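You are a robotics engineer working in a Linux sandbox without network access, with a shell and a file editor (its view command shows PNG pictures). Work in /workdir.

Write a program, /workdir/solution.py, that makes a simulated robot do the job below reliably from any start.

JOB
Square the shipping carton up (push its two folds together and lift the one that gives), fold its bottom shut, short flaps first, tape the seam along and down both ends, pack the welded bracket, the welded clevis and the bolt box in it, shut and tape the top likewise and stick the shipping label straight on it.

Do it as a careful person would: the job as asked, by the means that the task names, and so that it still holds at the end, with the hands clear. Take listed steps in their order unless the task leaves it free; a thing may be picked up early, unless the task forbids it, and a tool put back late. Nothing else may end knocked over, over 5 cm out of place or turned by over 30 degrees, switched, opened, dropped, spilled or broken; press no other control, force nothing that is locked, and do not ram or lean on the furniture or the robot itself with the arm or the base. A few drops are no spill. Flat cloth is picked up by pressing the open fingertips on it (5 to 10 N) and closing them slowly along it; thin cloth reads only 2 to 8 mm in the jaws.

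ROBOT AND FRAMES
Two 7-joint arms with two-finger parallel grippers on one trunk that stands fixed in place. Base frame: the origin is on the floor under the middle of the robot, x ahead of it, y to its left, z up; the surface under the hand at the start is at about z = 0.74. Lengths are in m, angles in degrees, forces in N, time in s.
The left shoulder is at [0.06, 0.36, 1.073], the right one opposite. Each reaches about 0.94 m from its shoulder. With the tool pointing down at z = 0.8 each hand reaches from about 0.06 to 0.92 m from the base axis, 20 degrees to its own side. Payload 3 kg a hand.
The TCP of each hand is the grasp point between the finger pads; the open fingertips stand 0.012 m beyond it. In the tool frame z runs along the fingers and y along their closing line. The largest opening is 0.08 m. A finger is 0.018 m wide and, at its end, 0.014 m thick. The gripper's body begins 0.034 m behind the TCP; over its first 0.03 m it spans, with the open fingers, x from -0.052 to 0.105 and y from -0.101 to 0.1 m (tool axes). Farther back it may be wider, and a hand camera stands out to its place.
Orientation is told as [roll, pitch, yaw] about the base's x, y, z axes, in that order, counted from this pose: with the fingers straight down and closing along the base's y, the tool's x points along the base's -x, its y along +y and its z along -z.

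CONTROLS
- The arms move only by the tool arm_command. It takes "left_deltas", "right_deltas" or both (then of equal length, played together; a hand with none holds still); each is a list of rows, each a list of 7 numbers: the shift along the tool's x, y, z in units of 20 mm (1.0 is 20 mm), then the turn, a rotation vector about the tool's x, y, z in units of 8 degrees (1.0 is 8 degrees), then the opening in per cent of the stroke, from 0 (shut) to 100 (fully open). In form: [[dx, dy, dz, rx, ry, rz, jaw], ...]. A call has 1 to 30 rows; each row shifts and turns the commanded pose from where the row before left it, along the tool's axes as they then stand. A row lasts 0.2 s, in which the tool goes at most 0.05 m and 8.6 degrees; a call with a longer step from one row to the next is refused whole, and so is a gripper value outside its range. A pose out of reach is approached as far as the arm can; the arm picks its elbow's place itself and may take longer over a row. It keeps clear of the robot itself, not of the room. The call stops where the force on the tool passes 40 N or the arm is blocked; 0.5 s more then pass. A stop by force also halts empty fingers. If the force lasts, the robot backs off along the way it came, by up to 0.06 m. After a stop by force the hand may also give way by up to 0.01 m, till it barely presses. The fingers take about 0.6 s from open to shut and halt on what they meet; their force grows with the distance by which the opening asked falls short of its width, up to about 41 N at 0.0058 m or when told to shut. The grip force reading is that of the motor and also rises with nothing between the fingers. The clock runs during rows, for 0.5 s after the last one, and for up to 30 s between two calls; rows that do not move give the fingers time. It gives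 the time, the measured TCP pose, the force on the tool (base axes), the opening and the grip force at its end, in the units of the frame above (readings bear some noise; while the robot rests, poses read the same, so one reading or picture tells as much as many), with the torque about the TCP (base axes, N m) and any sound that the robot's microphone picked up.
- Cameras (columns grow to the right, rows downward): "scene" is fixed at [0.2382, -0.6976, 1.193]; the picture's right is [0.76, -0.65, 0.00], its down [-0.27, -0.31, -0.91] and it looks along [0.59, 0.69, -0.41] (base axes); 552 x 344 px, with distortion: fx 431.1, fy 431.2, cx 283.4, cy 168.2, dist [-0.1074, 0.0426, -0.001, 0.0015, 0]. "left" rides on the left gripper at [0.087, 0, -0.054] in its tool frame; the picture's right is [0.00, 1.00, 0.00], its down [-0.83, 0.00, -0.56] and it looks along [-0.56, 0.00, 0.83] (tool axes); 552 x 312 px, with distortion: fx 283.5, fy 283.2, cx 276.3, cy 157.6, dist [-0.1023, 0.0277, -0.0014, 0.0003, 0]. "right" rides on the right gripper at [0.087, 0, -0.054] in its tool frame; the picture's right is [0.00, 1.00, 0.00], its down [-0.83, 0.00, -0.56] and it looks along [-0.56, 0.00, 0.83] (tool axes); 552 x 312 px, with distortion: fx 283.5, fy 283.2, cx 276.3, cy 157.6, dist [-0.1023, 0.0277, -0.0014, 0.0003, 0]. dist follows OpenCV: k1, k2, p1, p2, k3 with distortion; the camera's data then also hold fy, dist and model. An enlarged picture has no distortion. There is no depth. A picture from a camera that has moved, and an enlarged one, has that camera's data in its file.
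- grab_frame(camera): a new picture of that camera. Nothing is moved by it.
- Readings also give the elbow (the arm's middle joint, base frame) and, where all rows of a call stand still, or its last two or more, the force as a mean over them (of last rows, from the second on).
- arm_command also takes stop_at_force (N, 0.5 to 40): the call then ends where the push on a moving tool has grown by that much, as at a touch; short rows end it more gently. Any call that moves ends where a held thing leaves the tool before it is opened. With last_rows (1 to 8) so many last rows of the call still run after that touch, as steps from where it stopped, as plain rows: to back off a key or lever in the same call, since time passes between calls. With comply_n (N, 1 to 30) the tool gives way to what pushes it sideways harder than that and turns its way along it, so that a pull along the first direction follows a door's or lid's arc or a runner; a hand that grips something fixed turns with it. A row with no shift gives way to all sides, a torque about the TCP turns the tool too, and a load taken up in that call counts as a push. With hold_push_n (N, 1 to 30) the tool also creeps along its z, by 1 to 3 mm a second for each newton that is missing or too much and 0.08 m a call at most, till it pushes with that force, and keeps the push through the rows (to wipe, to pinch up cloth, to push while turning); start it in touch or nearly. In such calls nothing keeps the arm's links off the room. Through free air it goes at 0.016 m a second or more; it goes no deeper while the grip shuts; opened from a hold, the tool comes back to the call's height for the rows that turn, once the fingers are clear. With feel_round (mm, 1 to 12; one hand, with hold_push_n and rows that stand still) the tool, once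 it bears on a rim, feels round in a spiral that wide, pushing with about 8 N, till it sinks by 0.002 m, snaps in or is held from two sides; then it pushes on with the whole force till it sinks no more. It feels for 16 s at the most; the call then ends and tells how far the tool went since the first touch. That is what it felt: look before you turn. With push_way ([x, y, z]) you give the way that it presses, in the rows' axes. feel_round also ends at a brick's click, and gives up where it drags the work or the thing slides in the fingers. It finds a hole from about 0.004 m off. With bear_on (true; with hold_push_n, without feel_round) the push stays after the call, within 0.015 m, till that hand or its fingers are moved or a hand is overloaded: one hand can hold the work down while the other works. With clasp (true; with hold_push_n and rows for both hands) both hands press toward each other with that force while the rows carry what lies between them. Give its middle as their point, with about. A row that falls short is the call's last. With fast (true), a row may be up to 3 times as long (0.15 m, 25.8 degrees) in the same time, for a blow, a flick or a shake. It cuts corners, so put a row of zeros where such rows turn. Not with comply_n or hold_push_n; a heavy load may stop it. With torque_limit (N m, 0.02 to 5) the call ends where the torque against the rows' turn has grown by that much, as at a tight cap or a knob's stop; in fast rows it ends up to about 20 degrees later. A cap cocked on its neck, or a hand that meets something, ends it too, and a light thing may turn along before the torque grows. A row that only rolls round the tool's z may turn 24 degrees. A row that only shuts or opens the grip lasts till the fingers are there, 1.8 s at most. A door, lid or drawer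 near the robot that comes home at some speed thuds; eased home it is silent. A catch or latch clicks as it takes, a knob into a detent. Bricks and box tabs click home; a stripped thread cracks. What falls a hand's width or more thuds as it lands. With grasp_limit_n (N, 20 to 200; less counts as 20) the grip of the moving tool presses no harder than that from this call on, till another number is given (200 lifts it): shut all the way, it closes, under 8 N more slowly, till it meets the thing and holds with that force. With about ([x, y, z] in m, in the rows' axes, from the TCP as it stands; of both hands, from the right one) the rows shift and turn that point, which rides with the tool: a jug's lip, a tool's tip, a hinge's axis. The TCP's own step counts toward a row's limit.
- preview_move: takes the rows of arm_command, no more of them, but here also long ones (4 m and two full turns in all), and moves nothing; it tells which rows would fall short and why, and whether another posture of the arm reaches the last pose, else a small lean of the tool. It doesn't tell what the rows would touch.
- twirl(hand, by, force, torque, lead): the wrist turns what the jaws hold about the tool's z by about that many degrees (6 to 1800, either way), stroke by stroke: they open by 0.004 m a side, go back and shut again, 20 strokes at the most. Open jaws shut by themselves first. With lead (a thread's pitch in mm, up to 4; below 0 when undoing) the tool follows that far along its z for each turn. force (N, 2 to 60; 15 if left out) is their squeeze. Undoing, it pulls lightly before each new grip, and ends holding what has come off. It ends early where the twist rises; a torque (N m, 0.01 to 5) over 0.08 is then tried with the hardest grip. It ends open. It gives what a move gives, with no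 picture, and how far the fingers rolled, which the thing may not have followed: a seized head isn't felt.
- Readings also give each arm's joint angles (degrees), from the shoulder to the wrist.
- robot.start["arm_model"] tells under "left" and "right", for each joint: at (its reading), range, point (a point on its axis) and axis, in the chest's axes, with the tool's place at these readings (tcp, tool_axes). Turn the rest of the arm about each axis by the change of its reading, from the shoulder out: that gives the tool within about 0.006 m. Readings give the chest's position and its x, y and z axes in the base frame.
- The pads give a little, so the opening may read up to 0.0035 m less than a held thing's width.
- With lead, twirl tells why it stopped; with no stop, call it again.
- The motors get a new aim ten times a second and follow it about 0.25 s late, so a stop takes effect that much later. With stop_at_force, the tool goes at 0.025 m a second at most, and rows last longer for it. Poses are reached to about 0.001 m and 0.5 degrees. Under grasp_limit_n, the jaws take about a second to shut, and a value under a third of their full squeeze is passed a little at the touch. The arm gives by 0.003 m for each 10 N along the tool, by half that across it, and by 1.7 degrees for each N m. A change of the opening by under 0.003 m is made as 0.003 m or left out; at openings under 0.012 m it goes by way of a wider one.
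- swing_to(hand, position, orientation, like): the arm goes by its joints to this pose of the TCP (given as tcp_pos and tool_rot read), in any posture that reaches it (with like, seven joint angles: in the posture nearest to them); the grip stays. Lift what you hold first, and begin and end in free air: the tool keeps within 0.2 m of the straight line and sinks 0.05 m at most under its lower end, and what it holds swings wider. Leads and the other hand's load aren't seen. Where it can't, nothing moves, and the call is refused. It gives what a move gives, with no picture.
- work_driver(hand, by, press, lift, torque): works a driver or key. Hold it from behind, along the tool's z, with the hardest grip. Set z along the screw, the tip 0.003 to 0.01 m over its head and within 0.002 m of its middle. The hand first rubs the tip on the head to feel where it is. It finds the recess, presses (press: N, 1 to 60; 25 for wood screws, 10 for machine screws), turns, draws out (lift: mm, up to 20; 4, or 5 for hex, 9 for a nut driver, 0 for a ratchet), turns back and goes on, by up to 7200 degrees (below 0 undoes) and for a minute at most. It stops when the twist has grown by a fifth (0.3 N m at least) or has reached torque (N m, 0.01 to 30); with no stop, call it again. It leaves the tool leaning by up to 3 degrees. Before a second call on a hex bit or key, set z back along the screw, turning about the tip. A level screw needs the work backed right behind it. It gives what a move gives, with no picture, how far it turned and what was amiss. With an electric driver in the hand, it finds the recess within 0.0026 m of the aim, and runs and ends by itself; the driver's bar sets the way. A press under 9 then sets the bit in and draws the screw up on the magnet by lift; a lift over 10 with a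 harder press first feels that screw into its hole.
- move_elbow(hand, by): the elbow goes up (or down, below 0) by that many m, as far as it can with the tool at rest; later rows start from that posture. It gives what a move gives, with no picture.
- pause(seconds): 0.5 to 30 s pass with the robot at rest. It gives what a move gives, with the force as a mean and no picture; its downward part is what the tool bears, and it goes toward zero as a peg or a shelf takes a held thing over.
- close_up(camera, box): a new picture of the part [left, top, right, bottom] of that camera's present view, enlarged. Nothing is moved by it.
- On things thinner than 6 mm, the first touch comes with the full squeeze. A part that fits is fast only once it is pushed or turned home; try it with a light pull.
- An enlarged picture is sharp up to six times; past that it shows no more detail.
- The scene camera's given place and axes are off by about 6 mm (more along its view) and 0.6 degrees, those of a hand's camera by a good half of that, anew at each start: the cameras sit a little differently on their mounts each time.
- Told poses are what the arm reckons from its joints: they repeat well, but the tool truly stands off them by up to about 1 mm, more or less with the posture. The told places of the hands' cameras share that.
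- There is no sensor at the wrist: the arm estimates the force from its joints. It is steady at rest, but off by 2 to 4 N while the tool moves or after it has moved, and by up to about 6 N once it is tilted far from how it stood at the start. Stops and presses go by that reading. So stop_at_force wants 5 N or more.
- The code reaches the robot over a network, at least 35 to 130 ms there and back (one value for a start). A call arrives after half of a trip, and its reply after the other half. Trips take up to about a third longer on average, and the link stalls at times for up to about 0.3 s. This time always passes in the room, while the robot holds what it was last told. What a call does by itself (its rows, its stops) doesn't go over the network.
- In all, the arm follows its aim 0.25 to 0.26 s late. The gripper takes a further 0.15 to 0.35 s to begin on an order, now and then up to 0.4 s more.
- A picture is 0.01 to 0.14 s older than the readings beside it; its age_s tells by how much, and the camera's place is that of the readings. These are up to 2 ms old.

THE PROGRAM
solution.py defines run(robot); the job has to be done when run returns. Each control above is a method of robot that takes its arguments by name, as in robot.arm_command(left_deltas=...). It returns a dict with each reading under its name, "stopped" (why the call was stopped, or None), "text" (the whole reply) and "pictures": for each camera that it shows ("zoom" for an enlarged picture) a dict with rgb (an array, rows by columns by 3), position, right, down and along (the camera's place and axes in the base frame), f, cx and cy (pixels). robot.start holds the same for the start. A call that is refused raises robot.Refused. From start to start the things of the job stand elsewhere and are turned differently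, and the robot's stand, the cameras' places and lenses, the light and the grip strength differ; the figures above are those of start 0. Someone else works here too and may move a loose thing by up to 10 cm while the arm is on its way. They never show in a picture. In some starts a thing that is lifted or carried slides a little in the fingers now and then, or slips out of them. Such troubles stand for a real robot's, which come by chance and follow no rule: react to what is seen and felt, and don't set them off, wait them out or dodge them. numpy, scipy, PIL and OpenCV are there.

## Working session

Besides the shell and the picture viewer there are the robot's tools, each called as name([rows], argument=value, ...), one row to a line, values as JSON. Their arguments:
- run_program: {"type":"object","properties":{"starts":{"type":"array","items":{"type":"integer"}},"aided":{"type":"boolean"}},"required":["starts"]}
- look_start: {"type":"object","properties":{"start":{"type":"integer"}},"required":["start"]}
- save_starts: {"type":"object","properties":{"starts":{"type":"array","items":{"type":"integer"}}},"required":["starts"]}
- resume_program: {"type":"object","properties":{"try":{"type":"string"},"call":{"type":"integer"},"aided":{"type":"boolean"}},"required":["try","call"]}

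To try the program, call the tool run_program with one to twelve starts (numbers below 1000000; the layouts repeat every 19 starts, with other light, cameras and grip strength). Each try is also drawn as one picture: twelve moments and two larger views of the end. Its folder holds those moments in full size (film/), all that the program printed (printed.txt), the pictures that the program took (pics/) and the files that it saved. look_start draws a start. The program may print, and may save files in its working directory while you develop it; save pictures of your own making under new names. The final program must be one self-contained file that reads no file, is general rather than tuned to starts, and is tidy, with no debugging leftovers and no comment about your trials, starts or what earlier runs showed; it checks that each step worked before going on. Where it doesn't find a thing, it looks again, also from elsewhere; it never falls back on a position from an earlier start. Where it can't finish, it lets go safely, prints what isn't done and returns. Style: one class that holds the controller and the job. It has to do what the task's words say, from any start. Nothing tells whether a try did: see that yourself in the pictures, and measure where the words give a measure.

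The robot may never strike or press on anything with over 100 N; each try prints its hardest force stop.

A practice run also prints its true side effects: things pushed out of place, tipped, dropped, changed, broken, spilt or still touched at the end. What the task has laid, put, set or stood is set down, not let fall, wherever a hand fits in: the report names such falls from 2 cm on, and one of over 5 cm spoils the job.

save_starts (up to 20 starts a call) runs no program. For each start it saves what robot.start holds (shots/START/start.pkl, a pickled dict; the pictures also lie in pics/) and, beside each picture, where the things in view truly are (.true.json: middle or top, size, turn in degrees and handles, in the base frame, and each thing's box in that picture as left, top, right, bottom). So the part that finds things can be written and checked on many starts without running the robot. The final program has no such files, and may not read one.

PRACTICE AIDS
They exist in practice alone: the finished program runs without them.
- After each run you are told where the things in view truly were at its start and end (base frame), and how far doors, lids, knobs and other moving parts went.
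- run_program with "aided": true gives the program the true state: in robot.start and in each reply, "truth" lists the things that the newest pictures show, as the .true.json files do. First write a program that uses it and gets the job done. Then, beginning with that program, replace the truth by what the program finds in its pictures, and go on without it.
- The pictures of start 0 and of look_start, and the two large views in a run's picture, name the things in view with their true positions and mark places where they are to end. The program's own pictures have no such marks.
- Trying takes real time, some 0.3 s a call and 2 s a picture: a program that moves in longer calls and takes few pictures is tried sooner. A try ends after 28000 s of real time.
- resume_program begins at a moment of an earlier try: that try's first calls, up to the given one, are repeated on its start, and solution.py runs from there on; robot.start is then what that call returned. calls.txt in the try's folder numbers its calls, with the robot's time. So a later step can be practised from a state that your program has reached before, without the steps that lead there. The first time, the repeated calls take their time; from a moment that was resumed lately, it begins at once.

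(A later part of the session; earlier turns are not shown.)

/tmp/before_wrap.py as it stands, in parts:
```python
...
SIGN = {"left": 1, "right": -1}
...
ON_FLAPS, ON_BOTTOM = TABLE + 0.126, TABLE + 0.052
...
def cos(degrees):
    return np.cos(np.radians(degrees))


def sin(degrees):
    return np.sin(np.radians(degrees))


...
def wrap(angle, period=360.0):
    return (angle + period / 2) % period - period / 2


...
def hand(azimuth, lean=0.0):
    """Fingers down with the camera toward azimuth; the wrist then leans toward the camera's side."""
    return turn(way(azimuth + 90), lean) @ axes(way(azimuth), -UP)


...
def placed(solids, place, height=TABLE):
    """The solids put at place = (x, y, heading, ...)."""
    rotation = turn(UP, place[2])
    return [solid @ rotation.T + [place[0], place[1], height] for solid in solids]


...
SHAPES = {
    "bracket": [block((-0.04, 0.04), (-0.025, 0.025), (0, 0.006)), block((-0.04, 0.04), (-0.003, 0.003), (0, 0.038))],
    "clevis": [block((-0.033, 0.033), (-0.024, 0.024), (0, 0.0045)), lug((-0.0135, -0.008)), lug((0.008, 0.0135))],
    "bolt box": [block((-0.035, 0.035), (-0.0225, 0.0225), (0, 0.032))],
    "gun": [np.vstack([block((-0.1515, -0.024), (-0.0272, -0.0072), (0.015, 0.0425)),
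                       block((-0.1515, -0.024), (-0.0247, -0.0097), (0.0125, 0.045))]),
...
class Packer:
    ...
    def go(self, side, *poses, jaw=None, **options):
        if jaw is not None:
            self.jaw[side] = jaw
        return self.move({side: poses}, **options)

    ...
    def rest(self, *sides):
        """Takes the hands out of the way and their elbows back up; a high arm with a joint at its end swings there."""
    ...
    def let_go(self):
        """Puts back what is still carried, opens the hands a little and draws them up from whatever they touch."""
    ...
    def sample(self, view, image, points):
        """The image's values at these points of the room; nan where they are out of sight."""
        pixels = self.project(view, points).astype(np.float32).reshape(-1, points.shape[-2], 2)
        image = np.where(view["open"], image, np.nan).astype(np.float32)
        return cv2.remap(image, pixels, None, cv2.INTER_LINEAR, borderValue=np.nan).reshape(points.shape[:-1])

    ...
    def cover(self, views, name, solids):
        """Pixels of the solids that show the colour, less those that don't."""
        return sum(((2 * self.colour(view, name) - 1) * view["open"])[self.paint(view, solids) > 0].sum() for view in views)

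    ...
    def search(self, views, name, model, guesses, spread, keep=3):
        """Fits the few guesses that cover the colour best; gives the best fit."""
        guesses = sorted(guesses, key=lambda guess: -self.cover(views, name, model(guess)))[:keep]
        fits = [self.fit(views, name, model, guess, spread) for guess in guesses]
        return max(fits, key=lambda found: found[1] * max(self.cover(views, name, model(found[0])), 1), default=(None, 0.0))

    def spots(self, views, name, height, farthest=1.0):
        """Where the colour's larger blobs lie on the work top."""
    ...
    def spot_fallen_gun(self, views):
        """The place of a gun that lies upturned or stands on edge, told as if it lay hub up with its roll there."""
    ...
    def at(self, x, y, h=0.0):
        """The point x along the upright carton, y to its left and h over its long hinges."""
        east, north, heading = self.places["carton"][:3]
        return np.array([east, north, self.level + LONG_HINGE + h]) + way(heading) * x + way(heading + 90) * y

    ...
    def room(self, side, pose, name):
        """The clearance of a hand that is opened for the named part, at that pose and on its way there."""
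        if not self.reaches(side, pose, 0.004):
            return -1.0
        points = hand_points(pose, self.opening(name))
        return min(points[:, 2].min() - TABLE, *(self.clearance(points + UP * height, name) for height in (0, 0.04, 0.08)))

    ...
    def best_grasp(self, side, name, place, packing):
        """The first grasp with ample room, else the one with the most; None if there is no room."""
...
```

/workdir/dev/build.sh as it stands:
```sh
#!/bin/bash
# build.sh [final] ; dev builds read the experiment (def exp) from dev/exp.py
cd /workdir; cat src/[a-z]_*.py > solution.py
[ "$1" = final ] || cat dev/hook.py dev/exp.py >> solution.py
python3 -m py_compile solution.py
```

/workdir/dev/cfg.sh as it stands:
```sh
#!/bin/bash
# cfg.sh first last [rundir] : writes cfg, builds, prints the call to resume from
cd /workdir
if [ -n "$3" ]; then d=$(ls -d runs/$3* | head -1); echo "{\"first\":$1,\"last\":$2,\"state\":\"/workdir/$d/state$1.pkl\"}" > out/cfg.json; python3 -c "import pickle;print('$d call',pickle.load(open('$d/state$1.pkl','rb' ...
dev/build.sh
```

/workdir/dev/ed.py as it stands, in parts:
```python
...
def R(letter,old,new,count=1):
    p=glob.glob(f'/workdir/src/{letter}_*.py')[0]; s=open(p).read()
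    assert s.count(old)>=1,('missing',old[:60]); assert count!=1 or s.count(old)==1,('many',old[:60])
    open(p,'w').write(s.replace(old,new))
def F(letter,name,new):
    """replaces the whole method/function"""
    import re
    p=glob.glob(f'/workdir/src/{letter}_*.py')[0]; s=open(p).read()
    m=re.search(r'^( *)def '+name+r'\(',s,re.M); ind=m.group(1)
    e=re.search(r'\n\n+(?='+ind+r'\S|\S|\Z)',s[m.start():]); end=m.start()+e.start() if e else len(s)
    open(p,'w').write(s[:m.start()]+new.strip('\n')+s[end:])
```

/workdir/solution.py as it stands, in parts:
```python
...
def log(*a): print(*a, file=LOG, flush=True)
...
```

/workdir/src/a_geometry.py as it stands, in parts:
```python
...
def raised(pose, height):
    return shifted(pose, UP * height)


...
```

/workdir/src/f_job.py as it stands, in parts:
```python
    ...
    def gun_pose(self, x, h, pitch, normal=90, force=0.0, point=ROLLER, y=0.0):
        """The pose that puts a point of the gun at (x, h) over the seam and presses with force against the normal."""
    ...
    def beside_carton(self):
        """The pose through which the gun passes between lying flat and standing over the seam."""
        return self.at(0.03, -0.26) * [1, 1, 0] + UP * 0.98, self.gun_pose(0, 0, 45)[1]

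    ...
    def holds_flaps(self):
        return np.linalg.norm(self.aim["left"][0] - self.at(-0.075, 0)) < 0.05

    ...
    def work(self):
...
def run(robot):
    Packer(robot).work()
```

```bash
cd /workdir/dev; python3 - <<'EOF'
from ed import *
R('a','''# The tape gun: the middle of its roll and where it is gripped (its own frame), the lean at which the handle's tail bears
# on the hand, so that the head can't sag, and the roller and the blade from the grip (toward the tail, toward the roll).
''','''# The tape gun: the middle of its roll and where it is gripped (in its own frame), the lean at which the handle's tail
# bears on the hand, so that the head can't sag, and the roller and the blade as seen from the grip (toward the tail,
# toward the roll).
''')
R('a','''    outline = [(-0.022, 0.0045), (0.022, 0.0045)] + [(0.0137 * cos(a), 0.027 + 0.0137 * sin(a)) for a in range(20, 161, 35)]
    return np.array([(x, y, z) for x, z in outline for y in ys])''','''    crown = [(0.0137 * cos(a), 0.027 + 0.0137 * sin(a)) for a in range(20, 161, 35)]
    return np.array([(x, y, z) for x, z in [(-0.022, 0.0045), (0.022, 0.0045), *crown] for y in ys])''')
R('b','''                with suppress(self.robot.Refused):
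                    self.state = self.robot.swing_to(hand=side, position=spots[side].tolist(), orientation=[0.0, 0.0, 0.0],
                                                     like=[-15.0 * SIGN[side], -12.0, 0.0, 135.0, 0.0, 60.0, -15.0 * SIGN[side]])
''','''                posture = [-15.0 * SIGN[side], -12.0, 0.0, 135.0, 0.0, 60.0, -15.0 * SIGN[side]]
                with suppress(self.robot.Refused):
                    self.state = self.robot.swing_to(hand=side, position=spots[side].tolist(), orientation=[0.0] * 3,
                                                     like=posture)
''')
R('c','''        middle, headings = {"gun": ((0.035, 0.009, 0.056), range(-180, 180, 10)),
                            "feeder": ((0.03, 0, 0.05), range(-40, 41, 20))}.get(name, ((0, 0, 0.018), range(0, 180, 15)))
''','''        middle = {"gun": (0.035, 0.009, 0.056), "feeder": (0.03, 0, 0.05)}.get(name, (0, 0, 0.018))
        headings = {"gun": range(-180, 180, 10), "feeder": range(-40, 41, 20)}.get(name, range(0, 180, 15))
''')
R('c','''        if name == "gun" and self.gun_home is not None and (match < 0.6
                                                            or self.cover(views, name, placed(SHAPES[name][1:], place)) < 0):
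            return self.spot_fallen_gun(views)
''','''        if name == "gun" and self.gun_home is not None:
            if match < 0.6 or self.cover(views, name, placed(SHAPES[name][1:], place)) < 0:
                return self.spot_fallen_gun(views)
''')
R('d','''"""Notes the place of the upright carton; stands are likely angles of its (short, long) flaps. Gives the flaps' angles."""''','''"""Notes the upright carton's place and gives its flaps' angles; stands are likely (short, long) angles."""''')
R('d','''                self.places["carton"] = values[:4]
                return values[4:]''','''                self.places["carton"], self.flaps = values[:4], values[4:]
                return self.flaps''')
R('b','''        self.level = None
''','''        self.level, self.flaps = None, None
''')
R('e','''"""Poses that hold a part across its width, the plainest first; for packing, those from which it hangs low enough."""''','''"""Poses that hold a part across its width, the plainest first; for packing, it has to hang low from them."""''')
R('e','''        else:
            ways = [(30, 0.778, 0.025, 0, 0), (-30, 0.778, -0.025, 0, 0)] if name == "bolt box" else [(0, shallow, 0, 0, 0)]
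''','''        elif name == "bolt box":
            ways = [(30, 0.778, 0.025, 0, 0), (-30, 0.778, -0.025, 0, 0)]
        else:
            ways = [(0, shallow, 0, 0, 0)]
''')
R('e','''"""A roomy place left of least_y where this hand can put the part, best one that the right hand can pack it from."""''','''"""A roomy place left of least_y where this hand can put the part, best in reach of the right hand."""''')
R('e','''            if self.room(side, pose, name) > 0.003 and (self.level != ON_BOTTOM
                                                        or self.best_grasp("right", name, spot, True)):
                return pose, np.array(spot)
''','''            if self.room(side, pose, name) > 0.003:
                if self.level != ON_BOTTOM or self.best_grasp("right", name, spot, True):
                    return pose, np.array(spot)
''')
R('f','''"""Clasps the lying tube by its ends and stands it on its top flaps; the hands end high enough to clear the feeder."""''','''"""Clasps the lying tube by its ends and stands it on its top flaps; the hands stay clear of the feeder."""''')
R('f','''"""Poses of the right fingertips along as many of the points as some stance reaches; an upright hand turns by spin."""''','''"""The right fingertips' poses along as many points as some stance reaches; an upright hand turns by spin."""''')
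R('f','''        spin = np.clip(wrap(self.gun_home[2] - self.places["gun"][2]), -100, 100) * (np.linalg.norm(goal - start) < 0.12)
''','''        close = np.linalg.norm(goal - start) < 0.12
        spin = np.clip(wrap(self.gun_home[2] - self.places["gun"][2]), -100, 100) if close else 0.0
''')
R('f','''"""Poses that stand the gun up beside the carton and take it round to the far end, its head low over the work top."""''','''"""Poses that stand the gun up beside the carton and take it round to the far end, with its head low."""''')
R('f','''"""Rolls the tape onto the far (+1) or near (-1) end, in short strokes: the jaws bear most under a growing push."""''','''"""Rolls the tape onto the far (+1) or near (-1) end in short strokes, each till the tape is heard to run."""''')
R('f','''"""For a weak grip, which bears more the further it is pried: one stroke while the wrist twists on. The gun slides a little."""''','''"""One stroke while the wrist twists on: a weak grip bears more while it is pried. The gun slides a little."""''')
R('f','''            if not any(self.sample(view, view["tint"][..., 0] + sheen * np.log(view["light"]), points) @ [-1, 1, 1, -1] > 0.11
                       for view in views if (view["origin"] - points[0]) @ outward > 0.02):
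''','''            across = [self.sample(view, view["tint"][..., 0] + sheen * np.log(view["light"]), points)
                      for view in views if (view["origin"] - points[0]) @ outward > 0.02]
            if not any(values @ [-1, 1, 1, -1] > 0.11 for values in across):
''')
R('f','''"""Lays the label along the seam, far end first; the right hand pins that end while the left fingers slide off."""''','''"""Lays the label along the seam, far end first; the right hand pins that end while the left one lets go."""''')
R('f','''        self.places["label"], match = self.search(
            views, "label", lambda place: placed(SHAPES["label"], place, self.at(0, 0, 0.002)[2]), guesses, (0.03, 0.03, 10))
''','''        top = self.at(0, 0, 0.002)[2]
        self.places["label"], match = self.search(views, "label", lambda place: placed(SHAPES["label"], place, top),
                                                  guesses, (0.03, 0.03, 10))
''')
R('f','''        if not self.holds_flaps():
            raise RuntimeError("the flaps have sprung up")''','''        if not self.holds_flaps() or self.flaps.min() < 72:
            raise RuntimeError("the flaps have sprung up")''')
F('f','work','''    def work(self):
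        steps = self.steps()
        for index, (_, step) in enumerate(steps):
            try:
                step()
            except Exception as trouble:
                print(f"Stopped, since {trouble}. Not done: " + ", ".join(name for name, _ in steps[index:]))
                self.let_go()
                return
        self.rest("left", "right")
''')
EOF
cd ..; tail -22 src/f_job.py; awk '{ if (length($0)>120) print substr(FILENAME,5,1) ":" FNR ":" substr($0,1,60) }' src/*.py; dev/build.sh final; wc solution.py; diff /tmp/before_wrap.py /tmp/after_wrap.py | grep '^>' | cut -c3- | head -96
```

```text
            raise RuntimeError("the label doesn't sit straight")

    def steps(self):
        return [("look round", self.survey), ("square the carton up", self.square_up),
                ("fold the bottom shut", self.fold_bottom), ("tape the bottom", self.tape),
                ("turn the carton over", self.turn_over), ("pack the parts", self.pack),
                ("fold the top shut", self.fold_top), ("tape the top", self.tape), ("stick the label on", self.label)]

    def work(self):
        steps = self.steps()
        for index, (_, step) in enumerate(steps):
            try:
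                step()
            except Exception as trouble:
                print(f"Stopped, since {trouble}. Not done: " + ", ".join(name for name, _ in steps[index:]))
                self.let_go()
                return
        self.rest("left", "right")


def run(robot):
    Packer(robot).work()
 1556  9656 83995 solution.py
CORNERS = {"bracket": (0.046, 0.029, 180, 0.043), "clevis": (0.044, -0.033, 180, 0.044),
           "bolt box": (-0.046, 0, 0, 0.064)}
BOUNDS = {**SHAPES,
          "feeder": [*SHAPES["feeder"], block((-1.5 * PANEL, 0), (-PANEL, PANEL), (0.07, LABEL_HEIGHT + 0.002))],
          "gun": [SHAPES["gun"][0], disc(0.0365, 0.0095, 0.05, (0, 0.058)),
                  block((0.08, 0.154), (-0.063, -0.01), (0, 0.058))]}
                 ON_BOTTOM: [block((-0.116, 0.116), (-0.081, 0.081), (0, 0.18)),
                             block((-0.11, 0.11), (-0.153, 0.153), (0, 0.125))]}
            self.state = self.robot.arm_command(**{side + "_deltas": rows[side][first:first + 30] for side in rows},
                                                **options)
                       turn(UP, (end - begin) * t) @ Rotation.from_rotvec(spin * t).as_matrix() @ start[1])
                      for t in (0.5, 1)]
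                    self.shift(side, [0, -0.15, 0.02] if name == "gun" else UP * max(0.03, 0.96 - self.aim[side][0][2]),
                               step=0.02)
        self.aim.update({side: self.pose(side) for side in wishes
                         if np.linalg.norm(self.pose(side)[0] - self.aim[side][0]) > 0.0025})
        lens = np.array([[picture["f"], 0, picture["cx"]],
                         [0, picture.get("fy", picture["f"]), picture["cy"]], [0, 0, 1]])
        return sum(((2 * self.colour(view, name) - 1) * view["open"])[self.paint(view, solids) > 0].sum()
                   for view in views)
        return max(fits, key=lambda found: found[1] * max(self.cover(views, name, model(found[0])), 1),
                   default=(None, 0.0))
        if name == "gun" and self.gun_home is not None and (match < 0.6
                                                            or self.cover(views, name, placed(SHAPES[name][1:], place)) < 0):
                solids = [np.clip(solid, [-1, least_v, -1], [most_u, 1, 1])
                          for solid, least_v, most_u in zip(solids, (-1, 0.016), (-0.045, 1))]
            return placed([(solid - GUN_ROLL) @ rotation.T for solid in solids], (x, y, 0),
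                          TABLE + 0.027 * (1 + abs(sin(roll))))
                    for point in self.spots(views, "gun", handles[0][2], 1.15) if point[1] < 0
                    for heading, handle in handles.items()]
                and min(self.cover(views, name, [solid])
                        for name, solid in zip(("gun", "gun or tape"), model(values))) > 50]
                wish = {"gun": ((x - 0.02, y, TABLE + 0.03), 260 + wrap(heading, 180), 20,
                                0.26 if self.gun_home is None else 0.42),
            place, match = self.search(views, "card", lying_carton, [self.places["carton"], *guesses],
                                       (0.04, 0.04, 10, 15))
            values, match = self.search(views, "card", self.standing_carton, guesses,
                                        (0.03, 0.03, 10, 4, 15, 15, 15, 15))
        values, match = self.fit(views, "card", lying_carton, self.places["carton"], (0.03, 0.03, 5, 0.05),
                                 calibrate=True)
        return min(points[:, 2].min() - TABLE,
                   *(self.clearance(points + UP * height, name) for height in (0, 0.04, 0.08)))
        return [(np.array([*place[:2], height]) + way(azimuth) * aside,
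                 turn(way(azimuth), cant) @ hand(azimuth + askew, lean))
                for lean, height, aside, askew, cant in ways
                for azimuth in 180 + wrap(place[2], 180) + np.array([0, 180])]
        bulk = np.vstack([disc(0, 0, 0.055, [TABLE - start[0][2]]),
                          *(hand_points((0, pose[1]), 0.04)[::5] for pose in (start, end))])
        return start[0][2] + next((lift for lift in (0.03, 0.06, 0.1)
                                   if self.clearance(points + UP * lift, name) > 0.012), 0.19)
            if self.room(side, pose, name) > 0.003 and (self.level != ON_BOTTOM
                                                        or self.best_grasp("right", name, spot, True)):
                    *[(goal, 13) for goal in range(41, 98, 7)],
                    (103, 12), (111, 10), (120, 8), (130, 6), (137, 5), (110, 5), (95, 4)]
        end = np.array([ahead, max(self.work_spot()[1], 0.26 - np.sqrt(0.765 ** 2 - (ahead - 0.08) ** 2)),
                        ON_FLAPS + 0.0175])
        return on_flap(self.at(sign * (LENGTH + BOARD) / 2, y, SHORT_HINGE - LONG_HINGE),
                       sign * way(self.heading), angle, radius, gap)
            return [touch(rotation, *self.on_short(sign, angle, gap),
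                          -np.sign(sign * rotation[:, 1] @ way(self.heading)))
        steps = [start, (start[0], goal[1], start[2]),
                 *np.linspace((start[0], goal[1], start[2]), (start[0], *goal[1:]), 17), goal]
        poses = [(np.array([x, y, 0.972]) + turn(UP, heading - start[2]) @ arm, hand(heading))
                 for x, y, heading in steps]
        self.go("right", raised(self.push_long(-1, start, 0.03), 0.1), self.push_long(-1, start, 0.02),
                step=0.025, jaw=60)
            return touch(hand(self.heading + 180),
                         *self.on_short(sign, angle, gap, np.interp(angle, (0, 50), (0.066, 0.052)), -0.025))
                return [touch(hand(self.heading + 90 * sign, 35), *self.on_long(sign, -outward, gap, 0.066))
                        for sign in (1, -1)]
        poses = self.longest_stroke([start + (goal - start) * [share ** 2, share, 0]
                                     for share in np.linspace(0, 1, 9)], spin)
        arc = [(head + 0.288 * (UP * sin(slope) - way(heading) * cos(slope)), hand(heading + 180, 35))
               for slope in range(70, -1, -5)]
        strokes = {1: [(-0.047, -0.042), (-0.033, -0.024), (-0.014, -0.003)],
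                   -1: [(-0.009, -0.009), (-0.02, -0.031), (-0.037, -0.046)]}
        rolling = [pose(h, 10, np.interp(h, (-0.044, -0.038, 0.0), (2, 6, 13)))
                   for h in (-0.044, -0.041, *np.linspace(-0.038, 0, 8))]
        self.go("right", pose(-0.046, -2, 0), pose(-0.046, 6, 0), *rolling, pose(0, 4, 6), pose(0.002, -2, 0),
                step=0.006)
        self.go("right", gun(0.129, -0.002, 5), gun(0.129, 0.012, 5), gun(0.122, 0.021, 5), gun(0.106, 0.021, 5),
                step=0.006)
        self.go("right", self.gun_pose(-0.03, 0.06, 15, y=-0.03), self.gun_pose(0.05, 0.05, 20, y=-0.17),
                self.beside_carton(),
        track += [(sign * (LENGTH / 2 + BOARD), h, sign * way(self.heading))
                  for sign in (1, -1) for h in (-0.016, -0.03, -0.044)]
            self.go_both([shifted(self.aim[side], way(self.heading + 90) * aside * sign + UP * up)
                          for side, sign in SIGN.items()], step=step)
            return [touch(hand(self.heading + 90 * sign, 22), point, -normal)
                    for sign, (point, normal) in contacts.items()]
        self.go("left", *[shifted(grasp, -way(heading) * back + UP * up)
                          for back, up in ((0.005, 0.02), (0.015, 0.05), (0.03, 0.12))],
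```

```bash
cd /workdir; python3 - <<'EOF'
import re
s=open('src/f_job.py').read()
s=s.replace('''        self.go("right", self.gun_pose(-0.03, 0.06, 15, y=-0.03), self.gun_pose(0.05, 0.05, 20, y=-0.17),
                self.beside_carton(),
                raised(home, 0.05))''','''        self.go("right", self.gun_pose(-0.03, 0.06, 15, y=-0.03), self.gun_pose(0.05, 0.05, 20, y=-0.17),
                self.beside_carton(), raised(home, 0.05))''')
open('src/f_job.py','w').write(s)
import glob,numpy as np
n=0
for f in sorted(glob.glob('/workdir/runs/09*/log.txt')+glob.glob('/workdir/runs/1*/log.txt')):
    last={}; touched=set(); n+=1
    for l in open(f):
        if re.search(r'pick/grip|grip_handle/grip|drag_gun|lay_out |open_tube|stand_up|turn_carton|flip|slide_home|take_label',l): last={k:v for k,v in last.items() if not (('pick' in l and k in('bracket','clevis','bolt box') and np.hypot(*(v[:2]-np.array([float(x) for x in re.search(r' [LR] ([-0-9,]+)',l).group(1).split(',')][:2])/1e3))<.06) or (k=='gun' and ('gun' in l or 'handle' in l)) or (k=='carton' and re.search('lay_out |open_tube|stand_up|turn_carton|flip|slide_home',l)))} if l.startswith('#') else last
        m=re.match(r'  >> spot (.*?) \[.*truth \(\[(.*?)\]',l) or re.match(r'     (truth) \[(.*?)\]',l)
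        if m:
            k=m.group(1).replace('truth','carton'); p=np.array(eval(m.group(2)))
            if k in last and np.linalg.norm(p-last[k])>.02: print(f.split('/')[3],k,last[k],p)
            last[k]=p
print(n)
EOF
```

```text
091_start191 gun [ 0.874 -0.444  0.789] [ 0.891 -0.495  0.789]
091_start191 gun [ 0.891 -0.495  0.789] [ 0.88  -0.517  0.791]
091_start191 gun [ 0.88  -0.517  0.791] [ 0.837 -0.587  0.789]
091_start191 gun [ 0.837 -0.587  0.789] [ 0.781 -0.633  0.789]
091_start191 gun [ 0.781 -0.633  0.789] [ 0.831 -0.592  0.789]
091_start191 gun [ 0.831 -0.592  0.789] [ 0.777 -0.636  0.789]
091_start191 gun [ 0.777 -0.636  0.789] [ 0.832 -0.595  0.789]
091_start191 gun [ 0.832 -0.595  0.789] [ 0.777 -0.64   0.789]
091_start191 gun [ 0.777 -0.64   0.789] [ 0.832 -0.59   0.789]
091_start191 gun [ 0.832 -0.59   0.789] [ 0.777 -0.642  0.789]
091_start191 gun [ 0.777 -0.642  0.789] [ 0.829 -0.596  0.789]
101_start247 carton [ 0.664 -0.258  0.792] [ 0.686 -0.256  0.792]
101_start265 carton [ 0.66  -0.346  0.792] [ 0.681 -0.344  0.792]
66
```

```bash
cd /workdir; python3 - <<'EOF'
import re,glob,numpy as np,collections
F=collections.defaultdict(list); grips=[]
for f in sorted(glob.glob('/workdir/runs/0[89]*/log.txt')+glob.glob('/workdir/runs/1*/log.txt')):
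    t=open(f).read()
    if '==== step 0' not in t: continue
    st=int(re.search(r'start(\d+)',f).group(1)); first={}
    for l in t.split('\n'):
        m=re.match(r'  >> spot (.*?) \[.*truth \(\[(.*?)\]',l) or re.match(r'     (truth) \[(.*?)\]',l)
        if m: first.setdefault(m.group(1),np.array(eval(m.group(2))))
        if 'pick/grip' in l:
            w=float(re.search(r' w([0-9.]+)',l).group(1))
            if w<1: grips.append((f.split('/')[3],l[:60]))
    F[st%19].append((st,first))
for k,v in sorted(F.items()):
    for name in ('gun','feeder','bracket','clevis','bolt box','truth'):
        P=[(s,d[name]) for s,d in v if name in d]
        if P and np.ptp([p for _,p in P],axis=0).max()>.01: print(k,name,[(s,p[:2].tolist()) for s,p in P])
print(sum(len(v) for v in F.values()),grips)
EOF
```

```text
62 [('082_start207', '#211 406 pick/grip L 826,159,768 F1,-1,0 w0.0g25 q-3,64,22,7'), ('092_start210', '#218 427 pick/grip R 623,146,782 F0,0,-0 w0.0g17 q37,60,8,68'), ('092_start219', '#25 46 pick/grip L 674,55,768 F-1,-1,-0 w0.0g17 q16,49,11,92'), ('094_start239', '#201 403 pick/grip R 577,204,784 F0,1,1 w0.0g18 q42,62,9,63,'), ('094_start241', '#12 25 pick/grip L 621,31,768 F0,-1,3 w0.0g26 q26,44,5,102,-'), ('094_start243', '#215 434 pick/grip R 577,198,784 F2,-1,-1 w0.0g19 q40,61,11,'), ('101_start248', '#208 415 pick/grip R 623,153,783 F-2,1,1 w0.0g33 q37,62,8,65'), ('101_start249', '#264 545 pick/grip R 657,240,778 F2,0,-0 w0.0g11 q44,71,4,57'), ('101_start263', '#12 23 pick/grip L 586,34,762 F0,1,0 w0.0g26 q21,41,10,109,-'), ('101_start273', '#208 422 pick/grip R 577,168,783 F3,-0,0 w0.0g20 q38,56,10,7'), ('111_start304', '#25 51 pick/grip L 585,106,763 F-0,0,1 w0.0g24 q20,36,5,118,'), ('111_start305', '#189 380 pick/grip L 832,299,767 F-0,0,1 w0.0g16 q-8,69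,23,5'), ('111_start309', '#21 34 pick/grip L 720,-14,762 F-0,0,0 w0.0g32 q24,63,8,66,-'), ('111_start310', '#201 409 pick/grip R 573,92,783 F1,0,2 w0.0g26 q34,47,8,94,-')]
```

```bash
cd /workdir; rm -rf /tmp/src_112; cp -r src /tmp/src_112; dev/cfg.sh 0 8
```

```text
(no output)
```

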